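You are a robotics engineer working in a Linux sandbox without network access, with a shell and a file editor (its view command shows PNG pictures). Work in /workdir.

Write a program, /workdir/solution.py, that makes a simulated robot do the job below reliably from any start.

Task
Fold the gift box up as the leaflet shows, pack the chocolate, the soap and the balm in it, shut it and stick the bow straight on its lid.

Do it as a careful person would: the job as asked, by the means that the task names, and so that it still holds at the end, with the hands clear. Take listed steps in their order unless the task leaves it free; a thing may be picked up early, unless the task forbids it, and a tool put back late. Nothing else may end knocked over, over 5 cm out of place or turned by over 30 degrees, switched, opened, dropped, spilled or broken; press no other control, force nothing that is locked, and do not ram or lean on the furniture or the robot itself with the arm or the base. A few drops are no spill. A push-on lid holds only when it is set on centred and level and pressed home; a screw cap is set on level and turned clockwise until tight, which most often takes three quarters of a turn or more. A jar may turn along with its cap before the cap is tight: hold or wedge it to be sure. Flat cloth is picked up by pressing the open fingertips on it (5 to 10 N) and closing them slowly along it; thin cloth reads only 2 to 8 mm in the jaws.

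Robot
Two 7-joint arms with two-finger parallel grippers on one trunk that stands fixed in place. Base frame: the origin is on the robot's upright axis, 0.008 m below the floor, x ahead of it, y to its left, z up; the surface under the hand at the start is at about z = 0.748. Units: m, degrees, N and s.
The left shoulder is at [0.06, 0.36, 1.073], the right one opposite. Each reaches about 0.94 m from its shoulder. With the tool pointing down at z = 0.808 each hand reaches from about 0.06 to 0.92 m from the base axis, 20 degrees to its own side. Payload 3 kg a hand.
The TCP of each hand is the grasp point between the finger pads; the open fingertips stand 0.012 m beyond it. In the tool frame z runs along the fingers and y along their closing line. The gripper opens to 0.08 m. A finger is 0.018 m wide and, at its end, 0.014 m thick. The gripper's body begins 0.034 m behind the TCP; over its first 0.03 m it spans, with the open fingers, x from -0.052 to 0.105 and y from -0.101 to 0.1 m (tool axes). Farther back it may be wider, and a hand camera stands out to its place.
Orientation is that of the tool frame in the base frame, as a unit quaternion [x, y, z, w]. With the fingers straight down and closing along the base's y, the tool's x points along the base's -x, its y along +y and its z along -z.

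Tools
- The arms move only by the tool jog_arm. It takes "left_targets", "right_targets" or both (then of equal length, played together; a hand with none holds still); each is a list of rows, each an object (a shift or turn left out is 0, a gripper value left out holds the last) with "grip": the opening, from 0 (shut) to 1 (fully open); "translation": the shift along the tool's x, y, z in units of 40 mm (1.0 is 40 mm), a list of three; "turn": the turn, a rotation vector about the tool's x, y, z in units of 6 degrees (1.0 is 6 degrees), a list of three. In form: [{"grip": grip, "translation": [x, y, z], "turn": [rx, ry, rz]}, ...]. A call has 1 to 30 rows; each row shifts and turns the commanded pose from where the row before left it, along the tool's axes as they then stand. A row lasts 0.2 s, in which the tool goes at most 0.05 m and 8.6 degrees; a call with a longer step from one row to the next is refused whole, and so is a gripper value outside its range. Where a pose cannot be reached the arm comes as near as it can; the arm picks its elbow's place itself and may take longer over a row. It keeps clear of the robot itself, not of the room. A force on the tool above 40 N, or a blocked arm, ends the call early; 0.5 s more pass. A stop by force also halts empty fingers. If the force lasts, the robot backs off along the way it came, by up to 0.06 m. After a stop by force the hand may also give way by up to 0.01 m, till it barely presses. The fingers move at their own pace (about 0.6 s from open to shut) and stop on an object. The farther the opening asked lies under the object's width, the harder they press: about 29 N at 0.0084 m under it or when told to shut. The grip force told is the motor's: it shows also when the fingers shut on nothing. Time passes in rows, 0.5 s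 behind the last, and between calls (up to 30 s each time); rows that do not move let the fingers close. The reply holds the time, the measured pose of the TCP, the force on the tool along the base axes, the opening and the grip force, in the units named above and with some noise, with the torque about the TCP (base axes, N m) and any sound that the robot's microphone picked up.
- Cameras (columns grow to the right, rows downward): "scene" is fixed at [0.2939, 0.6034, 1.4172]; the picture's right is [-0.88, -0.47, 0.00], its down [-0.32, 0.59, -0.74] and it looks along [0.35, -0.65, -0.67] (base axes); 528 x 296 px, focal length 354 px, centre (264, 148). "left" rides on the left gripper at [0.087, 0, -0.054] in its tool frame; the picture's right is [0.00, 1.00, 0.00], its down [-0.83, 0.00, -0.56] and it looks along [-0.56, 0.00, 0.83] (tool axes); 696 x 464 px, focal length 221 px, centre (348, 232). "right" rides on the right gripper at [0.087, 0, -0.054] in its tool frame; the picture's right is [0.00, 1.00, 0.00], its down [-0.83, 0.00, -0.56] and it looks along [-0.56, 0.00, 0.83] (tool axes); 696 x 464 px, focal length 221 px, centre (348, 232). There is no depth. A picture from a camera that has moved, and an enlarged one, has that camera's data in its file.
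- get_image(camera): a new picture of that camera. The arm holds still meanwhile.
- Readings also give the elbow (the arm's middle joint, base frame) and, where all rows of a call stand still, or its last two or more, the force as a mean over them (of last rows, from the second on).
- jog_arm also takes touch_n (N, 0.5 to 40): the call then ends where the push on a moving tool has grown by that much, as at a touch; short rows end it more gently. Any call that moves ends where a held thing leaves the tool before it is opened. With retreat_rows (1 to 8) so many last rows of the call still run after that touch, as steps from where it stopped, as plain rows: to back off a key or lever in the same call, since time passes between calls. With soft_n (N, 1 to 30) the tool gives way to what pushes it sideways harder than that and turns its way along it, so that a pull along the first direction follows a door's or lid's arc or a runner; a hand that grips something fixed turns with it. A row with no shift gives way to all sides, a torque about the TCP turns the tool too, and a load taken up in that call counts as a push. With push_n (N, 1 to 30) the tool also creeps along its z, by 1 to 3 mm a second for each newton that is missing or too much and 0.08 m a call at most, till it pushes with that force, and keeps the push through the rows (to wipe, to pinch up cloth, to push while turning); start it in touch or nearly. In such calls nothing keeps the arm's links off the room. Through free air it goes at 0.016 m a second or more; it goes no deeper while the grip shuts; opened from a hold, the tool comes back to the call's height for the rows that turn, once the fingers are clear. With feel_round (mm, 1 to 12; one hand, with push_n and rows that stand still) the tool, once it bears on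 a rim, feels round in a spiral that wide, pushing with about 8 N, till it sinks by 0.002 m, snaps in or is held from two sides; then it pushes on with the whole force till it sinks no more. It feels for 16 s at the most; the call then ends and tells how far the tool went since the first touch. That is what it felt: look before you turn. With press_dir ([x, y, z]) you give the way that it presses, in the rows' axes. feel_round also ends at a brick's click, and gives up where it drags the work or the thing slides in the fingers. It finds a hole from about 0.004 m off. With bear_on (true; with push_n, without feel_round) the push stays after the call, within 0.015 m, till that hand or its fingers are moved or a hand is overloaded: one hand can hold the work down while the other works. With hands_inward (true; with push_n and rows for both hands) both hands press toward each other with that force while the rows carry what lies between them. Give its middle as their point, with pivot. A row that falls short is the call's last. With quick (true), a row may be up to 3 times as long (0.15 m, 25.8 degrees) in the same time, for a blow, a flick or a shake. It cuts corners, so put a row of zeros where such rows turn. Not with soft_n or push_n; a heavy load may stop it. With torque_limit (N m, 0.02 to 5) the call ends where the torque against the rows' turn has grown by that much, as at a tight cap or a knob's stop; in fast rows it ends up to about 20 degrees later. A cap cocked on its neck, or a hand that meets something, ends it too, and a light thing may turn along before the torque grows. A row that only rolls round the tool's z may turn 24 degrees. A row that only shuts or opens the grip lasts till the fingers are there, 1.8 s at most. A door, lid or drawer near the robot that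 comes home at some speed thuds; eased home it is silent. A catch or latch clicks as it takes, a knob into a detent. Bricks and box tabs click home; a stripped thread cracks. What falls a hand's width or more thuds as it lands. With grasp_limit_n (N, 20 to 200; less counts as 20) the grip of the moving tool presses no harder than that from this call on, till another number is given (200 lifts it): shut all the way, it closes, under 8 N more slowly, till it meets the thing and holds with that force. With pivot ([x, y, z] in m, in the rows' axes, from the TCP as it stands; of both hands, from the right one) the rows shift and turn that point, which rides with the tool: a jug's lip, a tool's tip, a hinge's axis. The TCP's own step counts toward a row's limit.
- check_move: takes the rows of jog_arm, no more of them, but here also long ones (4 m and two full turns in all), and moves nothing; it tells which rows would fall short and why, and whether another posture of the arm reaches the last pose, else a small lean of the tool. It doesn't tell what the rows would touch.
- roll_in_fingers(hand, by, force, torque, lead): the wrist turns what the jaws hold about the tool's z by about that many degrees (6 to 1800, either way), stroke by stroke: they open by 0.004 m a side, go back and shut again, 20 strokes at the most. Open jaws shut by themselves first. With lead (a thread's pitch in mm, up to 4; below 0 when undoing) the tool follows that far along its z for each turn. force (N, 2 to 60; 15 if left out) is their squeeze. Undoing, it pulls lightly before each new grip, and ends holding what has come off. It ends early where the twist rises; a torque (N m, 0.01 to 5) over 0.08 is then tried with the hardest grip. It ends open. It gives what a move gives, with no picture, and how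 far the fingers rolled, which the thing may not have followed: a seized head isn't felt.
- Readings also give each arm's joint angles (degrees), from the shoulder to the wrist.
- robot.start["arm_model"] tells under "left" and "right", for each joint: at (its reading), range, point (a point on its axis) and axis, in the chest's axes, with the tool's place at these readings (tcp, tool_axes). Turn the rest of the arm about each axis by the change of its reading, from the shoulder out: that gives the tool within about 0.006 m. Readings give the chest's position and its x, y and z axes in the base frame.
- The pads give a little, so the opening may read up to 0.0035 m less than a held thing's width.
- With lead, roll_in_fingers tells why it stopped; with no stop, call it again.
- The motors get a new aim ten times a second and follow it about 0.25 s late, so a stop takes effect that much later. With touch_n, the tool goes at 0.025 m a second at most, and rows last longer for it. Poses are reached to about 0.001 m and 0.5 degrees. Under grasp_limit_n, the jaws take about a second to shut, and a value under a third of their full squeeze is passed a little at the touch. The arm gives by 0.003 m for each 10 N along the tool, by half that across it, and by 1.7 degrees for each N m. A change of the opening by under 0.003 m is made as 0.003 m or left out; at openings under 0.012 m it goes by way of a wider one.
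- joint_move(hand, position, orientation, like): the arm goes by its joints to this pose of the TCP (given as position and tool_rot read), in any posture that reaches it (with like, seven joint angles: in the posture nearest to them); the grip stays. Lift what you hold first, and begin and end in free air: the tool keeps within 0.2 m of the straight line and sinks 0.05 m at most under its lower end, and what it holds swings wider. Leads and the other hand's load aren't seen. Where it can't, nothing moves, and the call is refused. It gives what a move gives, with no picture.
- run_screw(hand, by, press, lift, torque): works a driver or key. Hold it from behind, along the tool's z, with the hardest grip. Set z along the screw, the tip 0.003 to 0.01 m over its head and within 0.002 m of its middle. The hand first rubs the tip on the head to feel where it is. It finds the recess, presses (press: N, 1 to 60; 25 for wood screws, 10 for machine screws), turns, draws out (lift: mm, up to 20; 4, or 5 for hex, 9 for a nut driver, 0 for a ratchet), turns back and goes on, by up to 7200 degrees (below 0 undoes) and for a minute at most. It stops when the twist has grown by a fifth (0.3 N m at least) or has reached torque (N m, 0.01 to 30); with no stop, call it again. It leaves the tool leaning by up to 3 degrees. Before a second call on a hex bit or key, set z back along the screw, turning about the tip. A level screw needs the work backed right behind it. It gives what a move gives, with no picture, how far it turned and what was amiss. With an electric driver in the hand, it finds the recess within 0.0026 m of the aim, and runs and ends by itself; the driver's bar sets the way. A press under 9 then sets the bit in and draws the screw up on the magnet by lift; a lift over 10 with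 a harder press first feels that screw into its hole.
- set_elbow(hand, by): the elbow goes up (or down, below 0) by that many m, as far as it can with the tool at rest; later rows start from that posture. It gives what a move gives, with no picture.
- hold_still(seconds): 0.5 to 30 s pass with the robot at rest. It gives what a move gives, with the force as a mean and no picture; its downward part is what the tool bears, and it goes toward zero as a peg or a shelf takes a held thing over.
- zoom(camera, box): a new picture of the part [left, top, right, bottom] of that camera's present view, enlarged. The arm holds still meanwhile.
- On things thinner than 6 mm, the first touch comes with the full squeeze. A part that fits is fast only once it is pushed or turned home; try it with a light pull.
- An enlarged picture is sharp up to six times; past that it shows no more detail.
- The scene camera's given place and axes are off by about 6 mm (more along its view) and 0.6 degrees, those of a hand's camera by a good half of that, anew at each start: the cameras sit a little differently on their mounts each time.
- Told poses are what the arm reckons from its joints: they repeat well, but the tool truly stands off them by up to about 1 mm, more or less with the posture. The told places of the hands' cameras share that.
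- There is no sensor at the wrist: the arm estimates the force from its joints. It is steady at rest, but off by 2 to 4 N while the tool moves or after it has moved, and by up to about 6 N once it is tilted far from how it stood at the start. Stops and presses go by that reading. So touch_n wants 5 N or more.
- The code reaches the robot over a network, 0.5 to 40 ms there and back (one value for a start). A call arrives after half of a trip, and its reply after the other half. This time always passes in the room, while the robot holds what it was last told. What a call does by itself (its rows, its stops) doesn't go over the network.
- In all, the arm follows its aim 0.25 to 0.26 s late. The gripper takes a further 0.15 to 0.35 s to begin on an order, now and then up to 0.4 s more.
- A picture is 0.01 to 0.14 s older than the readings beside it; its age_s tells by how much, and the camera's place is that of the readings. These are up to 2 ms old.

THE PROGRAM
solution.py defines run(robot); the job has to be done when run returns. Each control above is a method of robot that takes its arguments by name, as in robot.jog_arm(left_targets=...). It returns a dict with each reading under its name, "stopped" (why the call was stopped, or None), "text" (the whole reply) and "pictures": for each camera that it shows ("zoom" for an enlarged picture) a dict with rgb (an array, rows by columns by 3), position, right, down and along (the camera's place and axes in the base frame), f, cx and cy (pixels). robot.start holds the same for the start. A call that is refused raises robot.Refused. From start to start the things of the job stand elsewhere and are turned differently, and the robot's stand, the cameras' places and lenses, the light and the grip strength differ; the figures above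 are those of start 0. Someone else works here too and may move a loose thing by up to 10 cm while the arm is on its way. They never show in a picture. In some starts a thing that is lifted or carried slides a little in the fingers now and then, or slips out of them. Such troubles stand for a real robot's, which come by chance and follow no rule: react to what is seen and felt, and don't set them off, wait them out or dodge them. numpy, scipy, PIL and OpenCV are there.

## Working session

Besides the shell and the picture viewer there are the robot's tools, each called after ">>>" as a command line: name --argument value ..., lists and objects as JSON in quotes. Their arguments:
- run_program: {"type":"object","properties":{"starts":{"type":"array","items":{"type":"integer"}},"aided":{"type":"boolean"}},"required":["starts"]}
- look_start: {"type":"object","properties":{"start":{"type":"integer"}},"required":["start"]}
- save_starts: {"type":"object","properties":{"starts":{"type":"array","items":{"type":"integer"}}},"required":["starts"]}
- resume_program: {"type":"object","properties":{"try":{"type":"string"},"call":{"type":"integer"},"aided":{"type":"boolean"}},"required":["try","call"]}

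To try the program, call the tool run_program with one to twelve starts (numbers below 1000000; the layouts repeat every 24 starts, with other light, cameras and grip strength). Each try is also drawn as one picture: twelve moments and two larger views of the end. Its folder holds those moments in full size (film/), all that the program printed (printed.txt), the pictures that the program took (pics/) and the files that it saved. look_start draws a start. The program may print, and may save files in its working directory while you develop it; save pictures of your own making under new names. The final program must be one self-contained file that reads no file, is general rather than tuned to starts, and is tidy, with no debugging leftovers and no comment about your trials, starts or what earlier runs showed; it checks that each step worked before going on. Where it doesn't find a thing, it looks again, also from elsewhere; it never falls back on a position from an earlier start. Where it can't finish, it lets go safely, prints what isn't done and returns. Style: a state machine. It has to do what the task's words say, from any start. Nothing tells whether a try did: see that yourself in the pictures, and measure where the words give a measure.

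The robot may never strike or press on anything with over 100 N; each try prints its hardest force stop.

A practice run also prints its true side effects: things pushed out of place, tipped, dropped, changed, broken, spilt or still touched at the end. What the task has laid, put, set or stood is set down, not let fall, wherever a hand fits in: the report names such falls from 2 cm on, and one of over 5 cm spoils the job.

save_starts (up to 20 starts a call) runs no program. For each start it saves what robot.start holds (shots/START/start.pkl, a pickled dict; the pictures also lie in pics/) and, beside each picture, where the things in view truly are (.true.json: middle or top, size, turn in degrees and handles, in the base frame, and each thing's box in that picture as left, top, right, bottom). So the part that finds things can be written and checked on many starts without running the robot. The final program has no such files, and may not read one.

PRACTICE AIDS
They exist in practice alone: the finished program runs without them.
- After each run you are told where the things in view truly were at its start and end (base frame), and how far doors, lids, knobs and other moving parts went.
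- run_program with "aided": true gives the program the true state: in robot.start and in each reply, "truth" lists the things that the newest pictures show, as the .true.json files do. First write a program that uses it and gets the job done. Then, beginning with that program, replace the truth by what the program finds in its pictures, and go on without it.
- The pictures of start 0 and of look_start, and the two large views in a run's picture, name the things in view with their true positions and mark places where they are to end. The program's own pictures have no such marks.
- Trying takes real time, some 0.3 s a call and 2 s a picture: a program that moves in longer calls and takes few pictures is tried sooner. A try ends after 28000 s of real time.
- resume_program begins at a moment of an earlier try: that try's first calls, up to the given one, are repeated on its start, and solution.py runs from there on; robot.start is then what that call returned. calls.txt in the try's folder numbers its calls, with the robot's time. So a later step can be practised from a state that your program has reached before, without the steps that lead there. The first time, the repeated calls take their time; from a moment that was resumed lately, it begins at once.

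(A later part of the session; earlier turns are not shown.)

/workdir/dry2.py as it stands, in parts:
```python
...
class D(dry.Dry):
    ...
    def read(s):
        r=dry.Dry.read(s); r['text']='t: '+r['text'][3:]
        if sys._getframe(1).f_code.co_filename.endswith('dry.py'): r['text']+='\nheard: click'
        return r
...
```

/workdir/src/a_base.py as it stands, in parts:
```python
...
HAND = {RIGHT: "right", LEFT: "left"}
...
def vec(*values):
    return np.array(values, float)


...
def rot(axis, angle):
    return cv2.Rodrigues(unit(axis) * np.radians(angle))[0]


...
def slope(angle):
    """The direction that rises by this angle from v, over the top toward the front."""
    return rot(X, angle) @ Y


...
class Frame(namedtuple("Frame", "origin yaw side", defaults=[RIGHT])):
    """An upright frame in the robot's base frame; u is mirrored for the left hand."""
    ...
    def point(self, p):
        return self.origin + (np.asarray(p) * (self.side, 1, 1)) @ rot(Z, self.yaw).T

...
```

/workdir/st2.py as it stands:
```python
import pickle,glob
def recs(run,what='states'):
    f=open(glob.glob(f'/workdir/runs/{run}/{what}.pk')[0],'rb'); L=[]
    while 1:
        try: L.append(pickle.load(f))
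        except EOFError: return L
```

>>> run_program --starts '[24,25,31,37,39,42,43,46]' --aided true

```text
start 24: the program ran to its end; ended at 10 s after 12 calls; force stops 1, the hardest at 40 N; side effects: none; picture: runs/061_start24/film.png
truly, at the start (base frame, m): gift box middle [0.557, 0.116, 0.744], turned -117.0 degrees; chocolate middle [0.628, -0.334, 0.759], turned -2.0 degrees; gift box inside top [0.56, 0.114, 0.745], turned -117.0 degrees; soap middle [0.541, -0.346, 0.76], turned -2.0 degrees; balm middle [0.544, -0.251, 0.76], turned -2.0 degrees; bow middle [0.619, -0.179, 0.762], turned -2.0 degrees; gift box front wall middle [0.481, 0.155, 0.744], turned to 0.0 degrees (shut 90.0, open 0.0); gift box left outer wall middle [0.609, 0.22, 0.744], turned to -0.0 degrees (shut 90.0, open 0.0); gift box back wall middle [0.634, 0.077, 0.744], turned to -0.0 degrees (shut 90.0, open 0.0); gift box left front ear middle [0.531, 0.251, 0.744], turned to -0.0 degrees (shut 90.0, open 0.0); gift box left wall top middle [0.624, 0.248, 0.744], turned to 0.0 degrees (shut 90.0, open 0.0); gift box left back ear middle [0.681, 0.174, 0.744], turned to 0.0 degrees (shut 90.0, open 0.0); gift box right outer wall middle [0.504, 0.013, 0.744], turned to -0.0 degrees (shut 90.0, open 0.0); gift box right front ear middle [0.433, 0.058, 0.744], turned to -0.0 degrees (shut 90.0, open 0.0); gift box left inner wall middle [0.638, 0.277, 0.744], turned to 0.0 degrees (shut 90.0, open 0.0); gift box right back ear middle [0.583, -0.018, 0.744], turned to 0.0 degrees (shut 90.0, open 0.0)
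truly, at the end (base frame, m): gift box middle [0.557, 0.116, 0.744], turned -117.0 degrees; chocolate middle [0.628, -0.334, 0.759], turned -2.0 degrees; gift box inside top [0.56, 0.114, 0.745], turned -117.0 degrees; soap middle [0.541, -0.346, 0.76], turned -2.0 degrees; balm middle [0.544, -0.251, 0.76], turned -2.0 degrees; bow middle [0.619, -0.179, 0.762], turned -2.0 degrees; gift box left back ear middle [0.681, 0.174, 0.744], turned to 0.0 degrees (shut 90.0, open 0.0); gift box right back ear middle [0.583, -0.018, 0.744], turned to 0.0 degrees (shut 90.0, open 0.0); gift box right wall top middle [0.49, -0.016, 0.744], turned to 0.0 degrees (shut 90.0, open 0.0); gift box left wall top middle [0.624, 0.248, 0.744], turned to 0.0 degrees (shut 90.0, open 0.0); gift box right inner wall middle [0.475, -0.044, 0.744], turned to 0.0 degrees (shut 90.0, open 0.0); gift box left inner wall middle [0.638, 0.277, 0.744], turned to 0.0 degrees (shut 90.0, open 0.0); gift box right outer wall middle [0.504, 0.013, 0.744], turned to -0.0 degrees (shut 90.0, open 0.0); gift box left outer wall middle [0.609, 0.22, 0.744], turned to -0.0 degrees (shut 90.0, open 0.0); gift box left lid wing middle [0.756, 0.127, 0.744], turned to 0.0 degrees (shut 90.0, open 0.0); gift box right lid wing middle [0.665, -0.051, 0.744], turned to 0.0 degrees (shut 90.0, open 0.0)
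truly, parts that move: gift box front wall turns from 90 (shut) to 0 (open) degrees: 0 at the start, 0 to 0 on the way, 0 at the end; gift box left outer wall turns from 90 (shut) to 0 (open) degrees: -0 at the start, -0 to -0 on the way, -0 at the end; gift box back wall turns from 90 (shut) to 0 (open) degrees: -0 at the start, -0 to -0 on the way, -0 at the end; gift box left front ear turns from 90 (shut) to 0 (open) degrees: -0 at the start, -0 to -0 on the way, -0 at the end; gift box left wall top turns from 90 (shut) to 0 (open) degrees: 0 at the start, 0 to 0 on the way, 0 at the end; gift box left back ear turns from 90 (shut) to 0 (open) degrees: 0 at the start, 0 to 0 on the way, 0 at the end; gift box right outer wall turns from 90 (shut) to 0 (open) degrees: -0 at the start, -0 to -0 on the way, -0 at the end; gift box right front ear turns from 90 (shut) to 0 (open) degrees: -0 at the start, -0 to -0 on the way, -0 at the end
slide stopped in row 3 (right hand): the force on the tool passed its limit at 40 N (the readings are from after the stop); the commanded pose is now the me

start 25: the program ran to its end; ended at 89 s after 49 calls; force stops 1, the hardest at 74 N; side effects: none; picture: runs/061_start25/film.png
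truly, at the start (base frame, m): gift box middle [0.582, 0.228, 0.75], turned -92.0 degrees; chocolate middle [0.728, -0.093, 0.765], turned 100.0 degrees; gift box inside top [0.586, 0.228, 0.751], turned -92.0 degrees; soap middle [0.758, -0.175, 0.766], turned 100.0 degrees; balm middle [0.664, -0.191, 0.766], turned 100.0 degrees; bow middle [0.578, -0.132, 0.769], turned 100.0 degrees; gift box back wall middle [0.669, 0.226, 0.75], turned to -0.0 degrees (shut 90.0, open 0.0); gift box left back ear middle [0.67, 0.334, 0.75], turned to 0.0 degrees (shut 90.0, open 0.0); gift box left outer wall middle [0.586, 0.344, 0.75], turned to -0.0 degrees (shut 90.0, open 0.0); gift box left wall top middle [0.587, 0.376, 0.75], turned to 0.0 degrees (shut 90.0, open 0.0); gift box front wall middle [0.497, 0.231, 0.75], turned to 0.0 degrees (shut 90.0, open 0.0); gift box lid middle [0.753, 0.223, 0.75], turned to -0.0 degrees (shut 90.0, open 0.0); gift box left front ear middle [0.501, 0.339, 0.75], turned to -0.0 degrees (shut 90.0, open 0.0); gift box right back ear middle [0.664, 0.118, 0.75], turned to 0.0 degrees (shut 90.0, open 0.0); gift box left lid wing middle [0.758, 0.323, 0.75], turned to 0.0 degrees (shut 90.0, open 0.0); gift box left inner wall middle [0.588, 0.408, 0.75], turned to 0.0 degrees (shut 90.0, open 0.0)
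truly, at the end (base frame, m): gift box middle [0.577, 0.211, 0.75], turned -84.0 degrees; chocolate middle [0.728, -0.093, 0.765], turned 100.0 degrees; gift box inside top [0.581, 0.211, 0.751], turned -84.0 degrees; soap middle [0.758, -0.175, 0.766], turned 100.0 degrees; balm middle [0.664, -0.191, 0.766], turned 100.0 degrees; bow middle [0.578, -0.132, 0.769], turned 100.0 degrees; gift box left front ear middle [0.491, 0.31, 0.772], turned to -0.0 degrees (shut 90.0, open 0.0); gift box front wall middle [0.502, 0.203, 0.773], turned to 49.1 degrees (shut 90.0, open 0.0); gift box left outer wall middle [0.564, 0.326, 0.75], turned to 0.0 degrees (shut 90.0, open 0.0); gift box left wall top middle [0.561, 0.358, 0.75], turned to -0.0 degrees (shut 90.0, open 0.0); gift box left inner wall middle [0.557, 0.39, 0.75], turned to -0.0 degrees (shut 90.0, open 0.0); gift box left back ear middle [0.628, 0.325, 0.778], turned to -1.1 degrees (shut 90.0, open 0.0); gift box back wall middle [0.639, 0.218, 0.78], turned to 76.8 degrees (shut 90.0, open 0.0); gift box right front ear middle [0.514, 0.095, 0.772], turned to -0.0 degrees (shut 90.0, open 0.0); gift box left lid wing middle [0.637, 0.318, 0.865], turned to 0.0 degrees (shut 90.0, open 0.0); gift box lid middle [0.648, 0.219, 0.864], turned to 11.3 degrees (shut 90.0, open 0.0)
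truly, parts that move: gift box back wall turns from 90 (shut) to 0 (open) degrees: -0 at the start, -0.6 to 141.4 on the way, 76.8 at the end; gift box left back ear turns from 90 (shut) to 0 (open) degrees: 0 at the start, -1.1 to 0 on the way, -1.1 at the end; gift box left outer wall turns from 90 (shut) to 0 (open) degrees: -0 at the start, -1.4 to -0 on the way, 0 at the end; gift box left wall top turns from 90 (shut) to 0 (open) degrees: 0 at the start, 0 to 0 on the way, -0 at the end; gift box front wall turns from 90 (shut) to 0 (open) degrees: 0 at the start, -4 to 90 on the way, 49.1 at the end; gift box lid turns from 90 (shut) to 0 (open) degrees: -0 at the start, -0 to 25.8 on the way, 11.3 at the end; gift box left front ear turns from 90 (shut) to 0 (open) degrees: -0 at the start, -0 to -0 on the way, -0 at the end; gift box right back ear turns from 90 (shut) to 0 (open) degrees: 0 at the start, -4.6 to 0.6 on the way, -1.1 at the end
hold_front stopped in row 3 (left hand): the force on the tool passed its limit at 74 N (the readings are from after the stop); the commanded pose is now the mea

start 31: the program ran to its end; ended at 9 s after 12 calls; force stops 1, the hardest at 40 N; side effects: none; picture: runs/061_start31/film.png
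truly, at the start (base frame, m): gift box middle [0.611, 0.29, 0.747], turned -119.0 degrees; chocolate middle [0.579, -0.146, 0.762], turned -94.0 degrees; gift box inside top [0.615, 0.288, 0.748], turned -119.0 degrees; soap middle [0.57, -0.059, 0.763], turned -94.0 degrees; balm middle [0.665, -0.065, 0.763], turned -94.0 degrees; bow middle [0.735, -0.143, 0.766], turned -94.0 degrees; gift box back wall middle [0.686, 0.247, 0.747], turned to -0.0 degrees (shut 90.0, open 0.0); gift box front wall middle [0.537, 0.332, 0.747], turned to 0.0 degrees (shut 90.0, open 0.0); gift box left outer wall middle [0.668, 0.391, 0.747], turned to -0.0 degrees (shut 90.0, open 0.0); gift box right outer wall middle [0.554, 0.189, 0.747], turned to -0.0 degrees (shut 90.0, open 0.0); gift board middle [0.652, -0.107, 0.75], turned -94.0 degrees; gift box left back ear middle [0.738, 0.342, 0.747], turned to 0.0 degrees (shut 90.0, open 0.0); gift box right back ear middle [0.631, 0.154, 0.747], turned to 0.0 degrees (shut 90.0, open 0.0); gift box left front ear middle [0.591, 0.425, 0.747], turned to -0.0 degrees (shut 90.0, open 0.0); gift box right front ear middle [0.485, 0.237, 0.747], turned to -0.0 degrees (shut 90.0, open 0.0); gift box left wall top middle [0.684, 0.419, 0.747], turned to 0.0 degrees (shut 90.0, open 0.0)
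truly, at the end (base frame, m): gift box middle [0.611, 0.29, 0.747], turned -119.0 degrees; chocolate middle [0.579, -0.146, 0.762], turned -94.0 degrees; soap middle [0.57, -0.059, 0.763], turned -94.0 degrees; balm middle [0.665, -0.065, 0.763], turned -94.0 degrees; bow middle [0.735, -0.143, 0.766], turned -94.0 degrees; gift box right back ear middle [0.631, 0.154, 0.747], turned to -0.0 degrees (shut 90.0, open 0.0); gift box left back ear middle [0.738, 0.342, 0.747], turned to 0.0 degrees (shut 90.0, open 0.0); gift box left wall top middle [0.684, 0.419, 0.747], turned to -0.0 degrees (shut 90.0, open 0.0); gift box right wall top middle [0.538, 0.161, 0.747], turned to -0.0 degrees (shut 90.0, open 0.0); gift box left inner wall middle [0.7, 0.447, 0.747], turned to -0.0 degrees (shut 90.0, open 0.0); gift box right inner wall middle [0.523, 0.133, 0.747], turned to -0.0 degrees (shut 90.0, open 0.0); gift box left outer wall middle [0.668, 0.391, 0.747], turned to -0.0 degrees (shut 90.0, open 0.0); gift box right outer wall middle [0.554, 0.189, 0.747], turned to 0.0 degrees (shut 90.0, open 0.0); gift box right lid wing middle [0.712, 0.118, 0.747], turned to 0.0 degrees (shut 90.0, open 0.0); gift box left lid wing middle [0.811, 0.292, 0.747], turned to 0.0 degrees (shut 90.0, open 0.0); gift box back wall middle [0.686, 0.247, 0.747], turned to -0.0 degrees (shut 90.0, open 0.0)
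truly, parts that move: gift box back wall turns from 90 (shut) to 0 (open) degrees: -0 at the start, -0 to -0 on the way, -0 at the end; gift box front wall turns from 90 (shut) to 0 (open) degrees: 0 at the start, 0 to 0 on the way, 0 at the end; gift box left outer wall turns from 90 (shut) to 0 (open) degrees: -0 at the start, -0 to -0 on the way, -0 at the end; gift box right outer wall turns from 90 (shut) to 0 (open) degrees: -0 at the start, -0 to -0 on the way, 0 at the end; gift box left back ear turns from 90 (shut) to 0 (open) degrees: 0 at the start, 0 to 0 on the way, 0 at the end; gift box right back ear turns from 90 (shut) to 0 (open) degrees: 0 at the start, 0 to 0 on the way, -0 at the end; gift box left front ear turns from 90 (shut) to 0 (open) degrees: -0 at the start, -0 to -0 on the way, -0 at the end; gift box right front ear turns from 90 (shut) to 0 (open) degrees: -0 at the start, -0 to -0 on the way, -0 at the end
slide stopped in row 3 (right hand): the force on the tool passed its limit at 40 N (the readings are from after the stop); the commanded pose is now the me

start 37: the program ran to its end; ended at 438 s after 276 calls; force stops 0; side effects: heart soap on the floor; balm tin on the floor; gift box on the floor; picture: runs/061_start37/film.png
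truly, at the start (base frame, m): gift box middle [0.629, 0.231, 0.739], turned -62.0 degrees; chocolate middle [0.596, -0.168, 0.754], turned -96.0 degrees; gift box inside top [0.633, 0.232, 0.74], turned -62.0 degrees; soap middle [0.591, -0.081, 0.755], turned -96.0 degrees; balm middle [0.685, -0.091, 0.755], turned -96.0 degrees; bow middle [0.752, -0.172, 0.758], turned -96.0 degrees; gift box front wall middle [0.554, 0.19, 0.739], turned to 0.0 degrees (shut 90.0, open 0.0); gift box left front ear middle [0.504, 0.286, 0.739], turned to 0.0 degrees (shut 90.0, open 0.0); gift board middle [0.671, -0.133, 0.742], turned -96.0 degrees; gift box right front ear middle [0.606, 0.095, 0.739], turned to -0.0 degrees (shut 90.0, open 0.0); gift box left outer wall middle [0.575, 0.333, 0.739], turned to 0.0 degrees (shut 90.0, open 0.0); gift box right outer wall middle [0.684, 0.128, 0.739], turned to 0.0 degrees (shut 90.0, open 0.0); gift box left wall top middle [0.559, 0.361, 0.739], turned to -0.0 degrees (shut 90.0, open 0.0); gift box right wall top middle [0.699, 0.1, 0.739], turned to 0.0 degrees (shut 90.0, open 0.0); gift box left inner wall middle [0.544, 0.389, 0.739], turned to 0.0 degrees (shut 90.0, open 0.0); gift box back wall middle [0.705, 0.271, 0.739], turned to -0.0 degrees (shut 90.0, open 0.0)
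truly, at the end (base frame, m): gift box middle [0.515, 0.275, 0.055], turned -59.0 degrees; gift box inside top [0.515, 0.274, 0.059], turned -59.0 degrees; bow middle [0.752, -0.172, 0.758], turned -96.0 degrees; gift board middle [0.671, -0.133, 0.742], turned -96.0 degrees
truly, parts that move: gift box front wall turns from 90 (shut) to 0 (open) degrees: 0 at the start, -4.3 to 90.1 on the way, 90 at the end; gift box left front ear turns from 90 (shut) to 0 (open) degrees: 0 at the start, 0 to 137.6 on the way, 89.5 at the end; gift box right front ear turns from 90 (shut) to 0 (open) degrees: -0 at the start, -0 to 137.7 on the way, 89.5 at the end; gift box left outer wall turns from 90 (shut) to 0 (open) degrees: 0 at the start, -1.5 to 90.4 on the way, 89.6 at the end; gift box right outer wall turns from 90 (shut) to 0 (open) degrees: 0 at the start, -1.6 to 90.4 on the way, 89.6 at the end; gift box left wall top turns from 90 (shut) to 0 (open) degrees: -0 at the start, -0.1 to 102.2 on the way, 91.4 at the end; gift box right wall top turns from 90 (shut) to 0 (open) degrees: 0 at the start, -0.1 to 102 on the way, 97 at the end; gift box left inner wall turns from 90 (shut) to 0 (open) degrees: 0 at the start, -1 to 102.6 on the way, 88.7 at the end
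shut the lid sprang open

start 39: the program ran to its end; ended at 425 s after 269 calls; force stops 1, the hardest at 44 N; side effects: gift box lid is still touched; gift box right dust is still touched; gift box left dust is still touched; picture: runs/061_start39/film.png
truly, at the start (base frame, m): gift box middle [0.627, 0.254, 0.744], turned -68.0 degrees; chocolate middle [0.611, -0.157, 0.759], turned -93.0 degrees; gift box inside top [0.631, 0.256, 0.745], turned -68.0 degrees; soap middle [0.601, -0.07, 0.76], turned -93.0 degrees; balm middle [0.696, -0.075, 0.76], turned -93.0 degrees; bow middle [0.767, -0.152, 0.762], turned -93.0 degrees; gift box left front ear middle [0.508, 0.322, 0.744], turned to -0.0 degrees (shut 90.0, open 0.0); gift box left outer wall middle [0.583, 0.362, 0.744], turned to -0.0 degrees (shut 90.0, open 0.0); gift box front wall middle [0.548, 0.222, 0.744], turned to 0.0 degrees (shut 90.0, open 0.0); gift box left wall top middle [0.571, 0.392, 0.744], turned to 0.0 degrees (shut 90.0, open 0.0); gift box left inner wall middle [0.559, 0.421, 0.744], turned to 0.0 degrees (shut 90.0, open 0.0); gift box left back ear middle [0.664, 0.386, 0.744], turned to 0.0 degrees (shut 90.0, open 0.0); gift box back wall middle [0.707, 0.287, 0.744], turned to -0.0 degrees (shut 90.0, open 0.0); gift box right front ear middle [0.59, 0.122, 0.744], turned to -0.0 degrees (shut 90.0, open 0.0); gift box right outer wall middle [0.671, 0.147, 0.744], turned to -0.0 degrees (shut 90.0, open 0.0); gift box left lid wing middle [0.749, 0.412, 0.744], turned to 0.0 degrees (shut 90.0, open 0.0)
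truly, at the end (base frame, m): gift box middle [0.571, 0.187, 0.744], turned -85.0 degrees; chocolate middle [0.573, 0.209, 0.753], turned -84.0 degrees; gift box inside top [0.575, 0.187, 0.745], turned -85.0 degrees; soap middle [0.552, 0.159, 0.761], turned -82.0 degrees; balm middle [0.601, 0.162, 0.754], turned -85.0 degrees; gift box right lid wing middle [0.641, 0.109, 0.864], turned to 72.5 degrees (shut 90.0, open 0.0); gift box left lid wing middle [0.626, 0.279, 0.864], turned to 67.0 degrees (shut 90.0, open 0.0); gift box tuck flap middle [0.661, 0.195, 0.925], turned to 59.9 degrees (shut 90.0, open 0.0); gift box lid middle [0.652, 0.194, 0.853], turned to -25.9 degrees (shut 90.0, open 0.0); gift box right wall top middle [0.579, 0.103, 0.804], turned to 91.1 degrees (shut 90.0, open 0.0); gift box left wall top middle [0.564, 0.27, 0.804], turned to 93.2 degrees (shut 90.0, open 0.0); gift box right back ear middle [0.61, 0.107, 0.773], turned to 89.5 degrees (shut 90.0, open 0.0); gift box left back ear middle [0.595, 0.273, 0.773], turned to 89.5 degrees (shut 90.0, open 0.0); gift box right outer wall middle [0.579, 0.101, 0.774], turned to 89.6 degrees (shut 90.0, open 0.0); gift box right inner wall middle [0.579, 0.106, 0.775], turned to 88.3 degrees (shut 90.0, open 0.0); gift box left outer wall middle [0.563, 0.273, 0.775], turned to 89.6 degrees (shut 90.0, open 0.0)
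truly, parts that move: gift box left front ear turns from 90 (shut) to 0 (open) degrees: -0 at the start, -0 to 137.1 on the way, 89.5 at the end; gift box left outer wall turns from 90 (shut) to 0 (open) degrees: -0 at the start, -1.2 to 90.4 on the way, 89.6 at the end; gift box front wall turns from 90 (shut) to 0 (open) degrees: 0 at the start, -4.2 to 90.1 on the way, 89.9 at the end; gift box left wall top turns from 90 (shut) to 0 (open) degrees: 0 at the start, -0.1 to 103.8 on the way, 93.2 at the end; gift box left inner wall turns from 90 (shut) to 0 (open) degrees: 0 at the start, -0.1 to 107 on the way, 87.1 at the end; gift box left back ear turns from 90 (shut) to 0 (open) degrees: 0 at the start, -1.1 to 142.9 on the way, 89.5 at the end; gift box back wall turns from 90 (shut) to 0 (open) degrees: -0 at the start, -0.7 to 141.4 on the way, 90.7 at the end; gift box right front ear turns from 90 (shut) to 0 (open) degrees: -0 at the start, -0 to 136.2 on the way, 89.5 at the end
insert_wings stopped in row 8 (right hand): the force on the tool passed its limit at 44 N (the readings are from after the stop); the commanded pose is now the me

start 42: the program ran to its end; ended at 426 s after 273 calls; force stops 1, the hardest at 46 N; side effects: gift box lid is still touched; gift box right dust is still touched; gift box left dust is still touched; picture: runs/061_start42/film.png
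truly, at the start (base frame, m): gift box middle [0.65, 0.252, 0.747], turned -67.0 degrees; chocolate middle [0.776, -0.073, 0.762], turned 77.0 degrees; gift box inside top [0.653, 0.254, 0.748], turned -67.0 degrees; soap middle [0.771, -0.16, 0.763], turned 77.0 degrees; balm middle [0.679, -0.139, 0.763], turned 77.0 degrees; bow middle [0.622, -0.051, 0.765], turned 77.0 degrees; gift box left front ear middle [0.529, 0.318, 0.747], turned to -0.0 degrees (shut 90.0, open 0.0); gift box front wall middle [0.571, 0.218, 0.747], turned to 0.0 degrees (shut 90.0, open 0.0); gift board middle [0.698, -0.1, 0.75], turned 77.0 degrees; gift box left outer wall middle [0.604, 0.358, 0.747], turned to -0.0 degrees (shut 90.0, open 0.0); gift box left wall top middle [0.591, 0.388, 0.747], turned to 0.0 degrees (shut 90.0, open 0.0); gift box left inner wall middle [0.578, 0.417, 0.747], turned to 0.0 degrees (shut 90.0, open 0.0); gift box right front ear middle [0.615, 0.119, 0.747], turned to -0.0 degrees (shut 90.0, open 0.0); gift box left back ear middle [0.684, 0.385, 0.747], turned to 0.0 degrees (shut 90.0, open 0.0); gift box right outer wall middle [0.695, 0.145, 0.747], turned to -0.0 degrees (shut 90.0, open 0.0); gift box back wall middle [0.729, 0.286, 0.747], turned to -0.0 degrees (shut 90.0, open 0.0)
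truly, at the end (base frame, m): gift box middle [0.574, 0.171, 0.747], turned -82.0 degrees; chocolate middle [0.575, 0.203, 0.756], turned 98.0 degrees; gift box inside top [0.578, 0.171, 0.748], turned -82.0 degrees; soap middle [0.557, 0.144, 0.757], turned 101.0 degrees; balm middle [0.605, 0.147, 0.757], turned 88.0 degrees; bow middle [0.622, -0.051, 0.765], turned 77.0 degrees; gift box right lid wing middle [0.648, 0.097, 0.867], turned to 72.9 degrees (shut 90.0, open 0.0); gift box left lid wing middle [0.624, 0.265, 0.867], turned to 66.8 degrees (shut 90.0, open 0.0); gift box tuck flap middle [0.663, 0.184, 0.928], turned to 59.6 degrees (shut 90.0, open 0.0); gift box lid middle [0.654, 0.183, 0.856], turned to -25.8 degrees (shut 90.0, open 0.0); gift box right wall top middle [0.586, 0.088, 0.807], turned to 91.2 degrees (shut 90.0, open 0.0); gift box left wall top middle [0.562, 0.254, 0.807], turned to 90.9 degrees (shut 90.0, open 0.0); gift box right back ear middle [0.618, 0.093, 0.776], turned to 89.5 degrees (shut 90.0, open 0.0); gift box left back ear middle [0.593, 0.258, 0.776], turned to 89.5 degrees (shut 90.0, open 0.0); gift box right outer wall middle [0.587, 0.086, 0.777], turned to 89.6 degrees (shut 90.0, open 0.0); gift box right inner wall middle [0.586, 0.091, 0.778], turned to 88.7 degrees (shut 90.0, open 0.0)
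truly, parts that move: gift box left front ear turns from 90 (shut) to 0 (open) degrees: -0 at the start, -0 to 137.7 on the way, 89.5 at the end; gift box front wall turns from 90 (shut) to 0 (open) degrees: 0 at the start, -4.2 to 90.1 on the way, 89.8 at the end; gift box left outer wall turns from 90 (shut) to 0 (open) degrees: -0 at the start, -1.3 to 90.4 on the way, 89.6 at the end; gift box left wall top turns from 90 (shut) to 0 (open) degrees: 0 at the start, 0 to 104.1 on the way, 90.9 at the end; gift box left inner wall turns from 90 (shut) to 0 (open) degrees: 0 at the start, 0 to 107.3 on the way, 89.4 at the end; gift box right front ear turns from 90 (shut) to 0 (open) degrees: -0 at the start, -0 to 136.8 on the way, 89.5 at the end; gift box left back ear turns from 90 (shut) to 0 (open) degrees: 0 at the start, -1.1 to 143.9 on the way, 89.5 at the end; gift box right outer wall turns from 90 (shut) to 0 (open) degrees: -0 at the start, -1.5 to 90.4 on the way, 89.6 at the end
pick_gift the soap has moved
insert_wings stopped in row 8 (left hand): the force on the tool passed its limit at 46 N (the readings are from after the stop); the commanded pose is now the mea

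start 43: the program ran to its end; ended at 78 s after 43 calls; force stops 0; side effects: none; picture: runs/061_start43/film.png
truly, at the start (base frame, m): gift box middle [0.6, 0.074, 0.731], turned -84.0 degrees; chocolate middle [0.636, -0.328, 0.746], turned -71.0 degrees; gift box inside top [0.604, 0.075, 0.732], turned -84.0 degrees; soap middle [0.594, -0.251, 0.747], turned -71.0 degrees; balm middle [0.684, -0.221, 0.747], turned -71.0 degrees; bow middle [0.779, -0.267, 0.75], turned -71.0 degrees; gift box left back ear middle [0.673, 0.191, 0.731], turned to 0.0 degrees (shut 90.0, open 0.0); gift box left outer wall middle [0.588, 0.19, 0.731], turned to -0.0 degrees (shut 90.0, open 0.0); gift box back wall middle [0.686, 0.083, 0.731], turned to -0.0 degrees (shut 90.0, open 0.0); gift box left wall top middle [0.585, 0.222, 0.731], turned to 0.0 degrees (shut 90.0, open 0.0); gift box left inner wall middle [0.581, 0.253, 0.731], turned to 0.0 degrees (shut 90.0, open 0.0); gift box left front ear middle [0.505, 0.173, 0.731], turned to -0.0 degrees (shut 90.0, open 0.0); gift box left lid wing middle [0.761, 0.192, 0.731], turned to 0.0 degrees (shut 90.0, open 0.0); gift box front wall middle [0.515, 0.065, 0.731], turned to 0.0 degrees (shut 90.0, open 0.0); gift box lid middle [0.77, 0.092, 0.731], turned to -0.0 degrees (shut 90.0, open 0.0); gift box right back ear middle [0.695, -0.024, 0.731], turned to 0.0 degrees (shut 90.0, open 0.0)
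truly, at the end (base frame, m): gift box middle [0.575, 0.109, 0.731], turned -86.0 degrees; chocolate middle [0.636, -0.328, 0.746], turned -71.0 degrees; gift box inside top [0.579, 0.11, 0.732], turned -86.0 degrees; balm middle [0.684, -0.221, 0.747], turned -71.0 degrees; bow middle [0.779, -0.267, 0.75], turned -71.0 degrees; gift box right front ear middle [0.508, -0.003, 0.753], turned to -0.0 degrees (shut 90.0, open 0.0); gift box front wall middle [0.5, 0.105, 0.754], turned to 49.2 degrees (shut 90.0, open 0.0); gift box right outer wall middle [0.582, -0.006, 0.732], turned to 0.0 degrees (shut 90.0, open 0.0); gift box right wall top middle [0.584, -0.039, 0.732], turned to -0.0 degrees (shut 90.0, open 0.0); gift box right inner wall middle [0.586, -0.07, 0.732], turned to -0.0 degrees (shut 90.0, open 0.0); gift box right back ear middle [0.645, 0.005, 0.759], turned to -1.2 degrees (shut 90.0, open 0.0); gift box right lid wing middle [0.654, 0.014, 0.846], turned to 0.5 degrees (shut 90.0, open 0.0); gift box back wall middle [0.638, 0.113, 0.761], turned to 75.8 degrees (shut 90.0, open 0.0); gift box left front ear middle [0.494, 0.212, 0.753], turned to -0.0 degrees (shut 90.0, open 0.0); gift box lid middle [0.648, 0.114, 0.845], turned to 11.5 degrees (shut 90.0, open 0.0); gift box left outer wall middle [0.568, 0.225, 0.732], turned to 0.7 degrees (shut 90.0, open 0.0)
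truly, parts that move: gift box left back ear turns from 90 (shut) to 0 (open) degrees: 0 at the start, 0 to 0 on the way, 0 at the end; gift box left outer wall turns from 90 (shut) to 0 (open) degrees: -0 at the start, -0.6 to 0.7 on the way, 0.7 at the end; gift box back wall turns from 90 (shut) to 0 (open) degrees: -0 at the start, -0.7 to 140.1 on the way, 75.8 at the end; gift box left wall top turns from 90 (shut) to 0 (open) degrees: 0 at the start, 0 to 0 on the way, 0 at the end; gift box left inner wall turns from 90 (shut) to 0 (open) degrees: 0 at the start, 0 to 0 on the way, 0 at the end; gift box left front ear turns from 90 (shut) to 0 (open) degrees: -0 at the start, -0 to -0 on the way, -0 at the end; gift box left lid wing turns from 90 (shut) to 0 (open) degrees: 0 at the start, 0 to 0 on the way, 0 at the end; gift box front wall turns from 90 (shut) to 0 (open) degrees: 0 at the start, -4 to 90.7 on the way, 49.2 at the end
hold_front it found no way there; nothing moved

start 46: the program ran to its end; ended at 244 s after 143 calls; force stops 1, the hardest at 40 N; side effects: gift box front is still touched; gift box left side is still touched; gift box left inner is still touched; picture: runs/061_start46/film.png
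truly, at the start (base frame, m): gift box middle [0.625, 0.227, 0.734], turned -83.0 degrees; chocolate middle [0.678, -0.197, 0.749], turned -83.0 degrees; gift box inside top [0.629, 0.228, 0.735], turned -83.0 degrees; soap middle [0.653, -0.113, 0.75], turned -83.0 degrees; balm middle [0.747, -0.102, 0.749], turned -83.0 degrees; bow middle [0.83, -0.165, 0.752], turned -83.0 degrees; gift box front wall middle [0.54, 0.216, 0.734], turned to 0.0 degrees (shut 90.0, open 0.0); gift box left front ear middle [0.528, 0.324, 0.734], turned to -0.0 degrees (shut 90.0, open 0.0); gift board middle [0.742, -0.146, 0.737], turned -83.0 degrees; gift box left outer wall middle [0.611, 0.342, 0.734], turned to -0.0 degrees (shut 90.0, open 0.0); gift box right front ear middle [0.555, 0.109, 0.734], turned to -0.0 degrees (shut 90.0, open 0.0); gift box left wall top middle [0.607, 0.374, 0.734], turned to 0.0 degrees (shut 90.0, open 0.0); gift box right outer wall middle [0.64, 0.112, 0.734], turned to -0.0 degrees (shut 90.0, open 0.0); gift box left inner wall middle [0.603, 0.406, 0.734], turned to 0.0 degrees (shut 90.0, open 0.0); gift box back wall middle [0.711, 0.238, 0.734], turned to -0.0 degrees (shut 90.0, open 0.0); gift box left back ear middle [0.695, 0.345, 0.734], turned to 0.0 degrees (shut 90.0, open 0.0)
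truly, at the end (base frame, m): gift box middle [0.57, 0.07, 0.734], turned -87.0 degrees; chocolate middle [0.678, -0.197, 0.749], turned -83.0 degrees; gift box inside top [0.574, 0.07, 0.735], turned -87.0 degrees; soap middle [0.653, -0.113, 0.75], turned -83.0 degrees; balm middle [0.747, -0.102, 0.749], turned -83.0 degrees; bow middle [0.83, -0.165, 0.752], turned -83.0 degrees; gift box left inner wall middle [0.565, 0.151, 0.766], turned to 107.8 degrees (shut 90.0, open 0.0); gift box left outer wall middle [0.565, 0.155, 0.764], turned to 90.2 degrees (shut 90.0, open 0.0); gift box left front ear middle [0.534, 0.151, 0.762], turned to 89.8 degrees (shut 90.0, open 0.0); gift box left wall top middle [0.565, 0.153, 0.795], turned to 72.5 degrees (shut 90.0, open 0.0); gift box left back ear middle [0.598, 0.155, 0.763], turned to 89.8 degrees (shut 90.0, open 0.0); gift box right inner wall middle [0.574, -0.012, 0.764], turned to 89.6 degrees (shut 90.0, open 0.0); gift box right wall top middle [0.574, -0.014, 0.794], turned to 90.6 degrees (shut 90.0, open 0.0); gift box front wall middle [0.513, 0.067, 0.763], turned to 89.4 degrees (shut 90.0, open 0.0); gift box right outer wall middle [0.574, -0.016, 0.764], turned to 89.6 degrees (shut 90.0, open 0.0); gift box right back ear middle [0.606, -0.012, 0.763], turned to 89.5 degrees (shut 90.0, open 0.0)
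truly, parts that move: gift box front wall turns from 90 (shut) to 0 (open) degrees: 0 at the start, -3.9 to 90.4 on the way, 89.4 at the end; gift box left front ear turns from 90 (shut) to 0 (open) degrees: -0 at the start, -0 to 137.1 on the way, 89.8 at the end; gift box left outer wall turns from 90 (shut) to 0 (open) degrees: -0 at the start, -1.4 to 90.4 on the way, 90.2 at the end; gift box right front ear turns from 90 (shut) to 0 (open) degrees: -0 at the start, -0 to 137.2 on the way, 89.5 at the end; gift box left wall top turns from 90 (shut) to 0 (open) degrees: 0 at the start, 0 to 103.5 on the way, 72.5 at the end; gift box right outer wall turns from 90 (shut) to 0 (open) degrees: -0 at the start, -1.6 to 90.4 on the way, 89.6 at the end; gift box left inner wall turns from 90 (shut) to 0 (open) degrees: 0 at the start, 0 to 107.8 on the way, 107.8 at the end; gift box back wall turns from 90 (shut) to 0 (open) degrees: -0 at the start, -0.6 to 142 on the way, 89 at the end
lock_side stopped in row 1 (right hand): the force on the tool passed its limit at 40 N (the readings are from after the stop); the commanded pose is now the me
```

```bash
cd /workdir
python3 - <<'E'
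import st2,numpy as np
for run,n in(('061_start24',3),('061_start31',2),('061_start25',3),('061_start43',2)):
    print(run)
    for r in st2.recs(run)[-n:]:
        print(' ',r['t'],*[f"{h[0]}{np.round(np.array(r[h+'_position'])*1000)} F{np.round(r[h+'_force'])} w{r[h+'_width']*1000:.1f} g{r[h+'_grasp_force']} J{np.round(r[h+'_joint angles']).astype(int)}" for h in('left','right')])
E
tail -7 runs/061_start46/log.txt | cut -c1-140
```

```text
061_start24
  6.5 l[540. 246. 984.] F[-2.  2. -1.] w80.0 g0.0 J[  5  -7  10 146 -25  28  60] r[540. -94. 984.] F[-1.  0.  1.] w80.0 g0.1 J[ 17   3  15 132 -29  38  79]
  9.1 l[688. 223. 766.] F[ 0.  1. -1.] w0.0 g22.3 J[ -4  42  14 114 -20  11  -3] r[547. -53. 765.] F[-2. -0.  0.] w0.0 g22.1 J[ 26  35   6 121 -46  22 100]
  10.3 l[688. 222. 757.] F[ 1.  1. -1.] w0.0 g22.0 J[ -3  44  13 113 -20  11  -3] r[547. -52. 758.] F[-1. -1.  1.] w7.7 g2.9 J[ 26  36   5 120 -47  22 100]
061_start31
  7.5 l[745. 392. 768.] F[ 1.  0. -1.] w0.0 g32.1 J[-17  47  14 103  -4  19 -34] r[596. 122. 769.] F[ 1.  1. -2.] w0.0 g33.6 J[ 44  53   1  85 -24  40  91]
  8.7 l[745. 392. 761.] F[-0.  1. -1.] w0.0 g31.7 J[-17  48  14 102  -4  19 -34] r[596. 123. 761.] F[ 1.  1. -2.] w0.0 g0.1 J[ 44  54   0  84 -24  40  91]
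061_start25
  86.0 l[491. 242. 940.] F[-1.  1. -3.] w30.0 g0.0 J[-91  60  94 153 -88  44 -18] r[566. -82. 980.] F[ 2. -1. -0.] w69.6 g0.0 J[-12   8  35 133  96  36  48]
  87.4 l[425. 279. 851.] F[ 1.  1. -3.] w49.8 g0.0 J[-101   64   74  166 -149   41    7] r[565. -82. 980.] F[ 2. -1. -1.] w69.6 g0.0 J[-12   8  35 133  96  36  48]
  88.8 l[484. 261. 786.] F[-1.  0. -3.] w49.8 g0.0 J[ -83   73   63  152 -156   44   10] r[566. -83. 980.] F[2. 0. 0.] w69.6 g0.1 J[-12   8  35 133  96  36  48]
061_start43
  76.7 l[472.  25. 796.] F[ 0. -1.  1.] w29.8 g0.0 J[ -11   66   69  122 -104  100   31] r[ 557. -230.  961.] F[-0. -2. -1.] w70.1 g0.1 J[ -74   58   67  130   51   61 -109]
  77.6 l[472.  25. 796.] F[-0. -2.  1.] w29.8 g0.1 J[ -11   66   68  122 -104  100   31] r[ 554. -181.  961.] F[-2. -2. -1.] w70.1 g0.1 J[ -69   60   69  131   55   55 -112]
  look 1,1,0 0
lock_side 231.2
  105 237.4 lfe=90 li=10 lo=90 lt=91 | 0,0,0 y0 L[73,-8,60]F[-2,1,1]w37.7
   ! 243.9 stopped in row 1 (right hand): the force on the tool passed its limit at 40 N (the reading
SETBACK stopped in row 1 (right hand): the force on the tool passed its limit at 40 N (the readings are from after the stop); the commanded 
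  look 0,0,0 0
  last 243.9 li=108 lt=72 | 0,0,0 y0 L[83,-7,32]F[-7,2,4]w6.3 R[61,-57,47]F[6,1,2]w1.8
```

```bash
cd /workdir && for s in 37 39 42; do grep -A8 "^insert_wings" runs/061_start$s/log.txt | grep -v SETB| cut -c1-150; done; grep -B3 -A1 "^    soap" runs/061_start39/log.txt | cut -c1-120;  grep "^    choc" runs/061_start39/log.txt
```

```text
insert_wings 401.6
  look 0,-1,0 -1
  pre 408.9  | 0,0,0 y0
  in 411.0 lw=153 rw=71 | -21,-7,0 y3 L[72,81,154]F[-2,2,1]w50.0 R[72,80,153]F[6,2,-1]w49.8
  roll 416.8 lid=2 lw=81 rt=97 rw=56 | 0,-88,-5 y-15 t19 L[63,-29,115]F[-1,2,1]w56.6 R[62,-29,115]F[1,1,1]w55.8
   ! 418.3 heard: thud, thud
  down 426.3  | -118,-45,-684 y27 t90 L[91,-49,78]F[1,3,1]w56.6 R[91,-49,78]F[3,2,1]w55.8
  off 429.7  | -118,-45,-684 y27 t90
shut 429.7
insert_wings 415.2
  look 0,-1,0 0
  pre 422.6  | 0,0,0 y0
   ! 424.9 stopped in row 8 (right hand): the force on the tool passed its limit at 44 N (the reading
  look 3,4,0 2
  last 424.9 lid=-26 lw=67 rw=73 | 0,0,0 y0 L[98,86,152]F[-2,2,1]w50.0 R[96,85,152]F[5,-2,0]w49.6
insert_wings 416.8
  look 0,-1,0 0
  pre 424.1  | 0,0,0 y0
   ! 426.4 stopped in row 8 (left hand): the force on the tool passed its limit at 46 N (the readings
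  look 5,5,0 2
  last 426.4 lid=-26 lw=67 rw=73 | 0,0,0 y0 L[99,86,153]F[-4,0,0]w49.8 R[96,85,153]F[5,3,-1]w49.8
  soap 348.1  | 0,0,0 y0 R[249,29,24]F[2,-3,1]w53.0
pack_gift 349.0
  down 353.6  | 0,0,0 y0 R[23,-11,34]F[4,-1,10]w53.0
    soap 24,-21,18 y1 t19
pick_gift 356.4
    chocolate -32,4,9 y0 t0
```

```bash
cd /workdir && python3 - <<'E'
import st2,numpy as np,cv2,glob
for r in st2.recs('061_start39'):
    if 316<r['t']<360:
        T={t['name']:t for t in r.get('truth') or []}
        if 'gift box' in T and 'chocolate' in T:
            print(r['t'],*[f"{n[:4]}{[round((a-b)*1000) for a,b in zip(T[n]['centre'],T['gift box']['centre'])]}t{T[n]['tilt']}" for n in('chocolate','soap') if n in T],T['gift box']['centre'][1],end=' | ')
L=st2.recs('061_start39','looks'); l=[l for l in L if l['state']=='pack_gift'][0]
a=cv2.imdecode(l['views'][1]['rgb'],1)[130:300,300:540,::-1]; a=cv2.resize(a,(418,296))
b=cv2.imread(sorted(glob.glob('runs/061_start25/film/*'))[-1]); b=cv2.resize(b,(528,296))
c=cv2.resize(cv2.imdecode(st2.recs('061_start25','looks')[-1]['views'][1]['rgb'],1)[:220,100:430,::-1],(444,296))
cv2.imwrite('tmp/m.png',np.hstack([a,b,c]))
print(st2.recs('061_start25')[-1]['left_elbow'])
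E
```

```text
317.9 choc[41, -291, 15]t0 soap[30, -191, 16]t0 0.134 | 318.9 choc[41, -291, 15]t0 soap[30, -191, 16]t0 0.134 | 320.6 choc[41, -291, 15]t0 soap[30, -191, 16]t0 0.134 | 322.2 choc[41, -291, 15]t0 soap[30, -191, 16]t0 0.134 | 323.1 choc[41, -292, 98]t0 soap[30, -191, 16]t0 0.134 | 326.1 choc[-11, 29, 95]t0 soap[30, -191, 16]t0 0.134 | 327.2 choc[2, 31, 28]t0 soap[30, -191, 16]t0 0.134 | 328.4 choc[2, 30, 20]t0 soap[30, -191, 16]t0 0.134 | 329.8 choc[3, 30, 9]t0 soap[31, -193, 16]t0 0.136 | 330.9 choc[3, 30, 9]t0 soap[31, -193, 16]t0 0.136 | 332.2 choc[3, 30, 9]t0 soap[31, -193, 16]t0 0.136 | 334.1 choc[3, 30, 9]t0 soap[31, -193, 16]t0 0.136 | 336.2 choc[3, 30, 9]t0 soap[31, -193, 16]t0 0.136 | 338.4 choc[3, 20, 9]t0 soap[32, -247, 16]t0 0.19 | 339.5 choc[3, 20, 9]t0 soap[32, -247, 16]t0 0.19 | 340.6 choc[3, 20, 9]t0 soap[32, -247, 16]t0 0.19 | 342.6 choc[3, 20, 9]t0 soap[32, -247, 16]t0 0.19 | 343.9 choc[3, 20, 9]t0 soap[32, -247, 16]t0 0.19 | 344.8 choc[3, 20, 9]t0 soap[32, -247, 16]t0 0.19 | 346.6 choc[3, 20, 9]t0 soap[32, -247, 16]t0 0.19 | 348.1 choc[3, 20, 9]t0 soap[32, -247, 16]t0 0.19 | 349.0 choc[3, 20, 9]t0 soap[32, -247, 99]t0 0.19 | 351.4 choc[3, 20, 9]t0 soap[-20, -25, 97]t0 0.19 | 352.5 choc[3, 20, 9]t0 soap[-20, -24, 29]t0 0.19 | 353.6 choc[3, 20, 9]t0 soap[-20, -24, 26]t0 0.19 | 355.2 choc[3, 20, 9]t0 soap[-20, -25, 18]t19 0.19 | 356.4 choc[3, 20, 9]t0 soap[-20, -25, 18]t19 0.19 | 357.5 choc[3, 20, 9]t0 soap[-20, -25, 18]t19 0.19 | 359.5 choc[3, 20, 9]t0 soap[-20, -25, 18]t19 0.19 | [0.1691, 0.662, 1.1301]
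```

View /workdir/tmp/m.png

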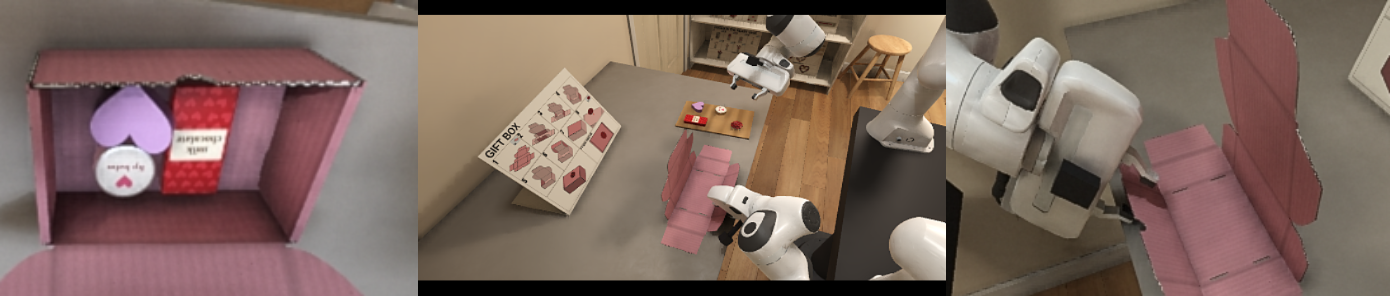

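```bash
cd /workdir
cat > src/b_eyes.py <<'E'
# ------------------------------------------------------------------------------------ shapes

CARD = 1.5
BOARD = vec(170, 280, 8)


def outline(*corners, mirrored=False):
    """Points along a polygon, counterclockwise and at most 5 mm apart."""
    if mirrored:
        corners += tuple((-x, y) for x, y in corners[::-1] if x)
    corners = vec(*corners)
    return np.vstack([np.linspace(a, b, int(np.linalg.norm(b - a) / 5) + 1, endpoint=False)
                      for a, b in zip(corners, np.roll(corners, -1, 0))])


# The panels of the blank: along their crease, and away from it.
FLOOR = outline((85.7, 0), (85.7, 112), mirrored=True)
FRONT = outline((83.5, 0), (83.5, 60), (10, 60), (7, 53), (0, 50), mirrored=True)
BACK = outline((83.5, 0), (83.5, 60), mirrored=True)
LID = outline((77.5, 0), (77.5, 110), mirrored=True)
TUCK = outline((74, 0), (74, 35), (68, 49), (54, 55), mirrored=True)
EAR = outline((2.3, 0), (58.5, 0), (56.5, 27), (42.5, 52.5), (6, 52.5), (2.3, 48.5))
WING = outline((3, 0), (106, 0), (87, 52.5), (50, 52.5), (27, 37), (12, 22))
SIDE = {"outer": outline((56, 0), (56, 60), mirrored=True),
        "top": outline((55, 0), (55, 4.7), mirrored=True),
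        "inner": outline((54, 0), (51, 59.5), mirrored=True)}


def panels(folds):
    """The rim and the normal of each panel in the box's frame, for these angles of the folds."""
    def add(rim, origin, along, away):
        found.append((origin + rim @ (along, away), np.cross(along, away)))
        return origin + away * rim[:, 1].max()

    def add_flaps(rim, name, origin, up, u):
        for side in HAND:
            away = rot(up, -side * folds[name, side] * (-1 if name == "front ear" else 1)) @ X
            add(rim, origin + X * side * u, up, away * side)

    found = []
    add(FLOOR, Y * -56, X, Y)
    add(FRONT, Y * -56, X, slope(180 - folds["front"]))
    add_flaps(EAR, "front ear", Y * -56, slope(180 - folds["front"]), 83.5)
    hinge = add(BACK, Y * 56, X, slope(folds["back"]))
    add_flaps(EAR, "back ear", Y * 56, slope(folds["back"]), 83.5)
    ridge = add(LID, hinge, X, slope(folds["lid"]))
    add_flaps(WING, "wing", hinge, slope(folds["lid"]), 77.5)
    add(TUCK, ridge, X, slope(folds["lid"] + folds["tuck"]))
    for side in HAND:
        crease, angle = X * side * 85.7, 0
        for name, rim in SIDE.items():
            angle += folds[name, side]
            crease = add(rim, crease, Y, rot(Y, -side * angle) @ X * side)
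    return found


E
cat > vis.py <<'E'
"""vision dev helpers: G = namespace of the sources"""
import os
os.environ['OMP_NUM_THREADS']=os.environ['OPENBLAS_NUM_THREADS']='1'
import numpy as np,cv2,pickle,glob,st2,collections
cv2.setNumThreads(1)
exec(compile(open('/workdir/src/a_base.py').read()+open('/workdir/src/b_eyes.py').read(),'eyes','exec'),globals())
def tfolds(ang):
    g=lambda n:ang.get(n,0); F=collections.defaultdict(float,front=g('f'),back=g('b'),lid=g('b')+g('lid'),tuck=g('tuck'))
    for s,m in((1,'r'),(-1,'l')):
        for n,k in(('front ear','fe'),('back ear','be'),('wing','w'),('outer','o'),('top','t'),('inner','i')): F[n,s]=g(m+k)
    return F
def tframe(T,n='gift box'):
    t=T[n]; return Frame(vec(*t['centre'])*1000,t['yaw'])
def pic(v): return {**v,'rgb':cv2.imdecode(v['rgb'],1)}
E
python3 - <<'E'
from vis import *
L=st2.recs('057_start2','looks'); T=[]
print({k:v for k,v in L[0]['views'][0].items() if k not in('rgb','fresh')})
for i,j in((1,1),(4,0),(5,0),(30,0),(31,1),(32,0)):
    l=L[i]; p=pic(l['views'][j]); c=cv2.GaussianBlur(p['rgb'].astype(np.float32),(0,0),0.8)
    P=(c[...,0]+c[...,2]-2*c[...,1])/(c.mean(2)+8)
    im=cv2.cvtColor(np.uint8(np.clip(P*250+40,0,255)),cv2.COLOR_GRAY2BGR); B=tframe(l['truth'])
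    for rim,n in panels(tfolds(l['ang'])):
        q=(B.point(rim)-vec(*p['position'])*1000)@np.array([p['right'],p['down'],p['along']]).T
        px=q[:,:2]/q[:,2:]*p['f']+(p['cx']-.5,p['cy']-.5)
        cv2.polylines(im,[np.int32(px*16)],True,(0,0,255),1,cv2.LINE_AA,4)
    T.append(im[:330,120:620])
cv2.imwrite('tmp/m.png',np.vstack([np.hstack(T[:3]),np.hstack(T[3:])]))
E
```

```text
{'position': array([0.4226, 0.3107, 1.0328]), 'right': array([0.003 , 1.    , 0.0021]), 'down': array([ 0.8269, -0.0036,  0.5623]), 'along': array([ 5.623e-01,  1.000e-04, -8.269e-01]), 'f': 220.6, 'cx': 348.0, 'cy': 232.0, 'age_s': 0.022, 'side': -1}
```

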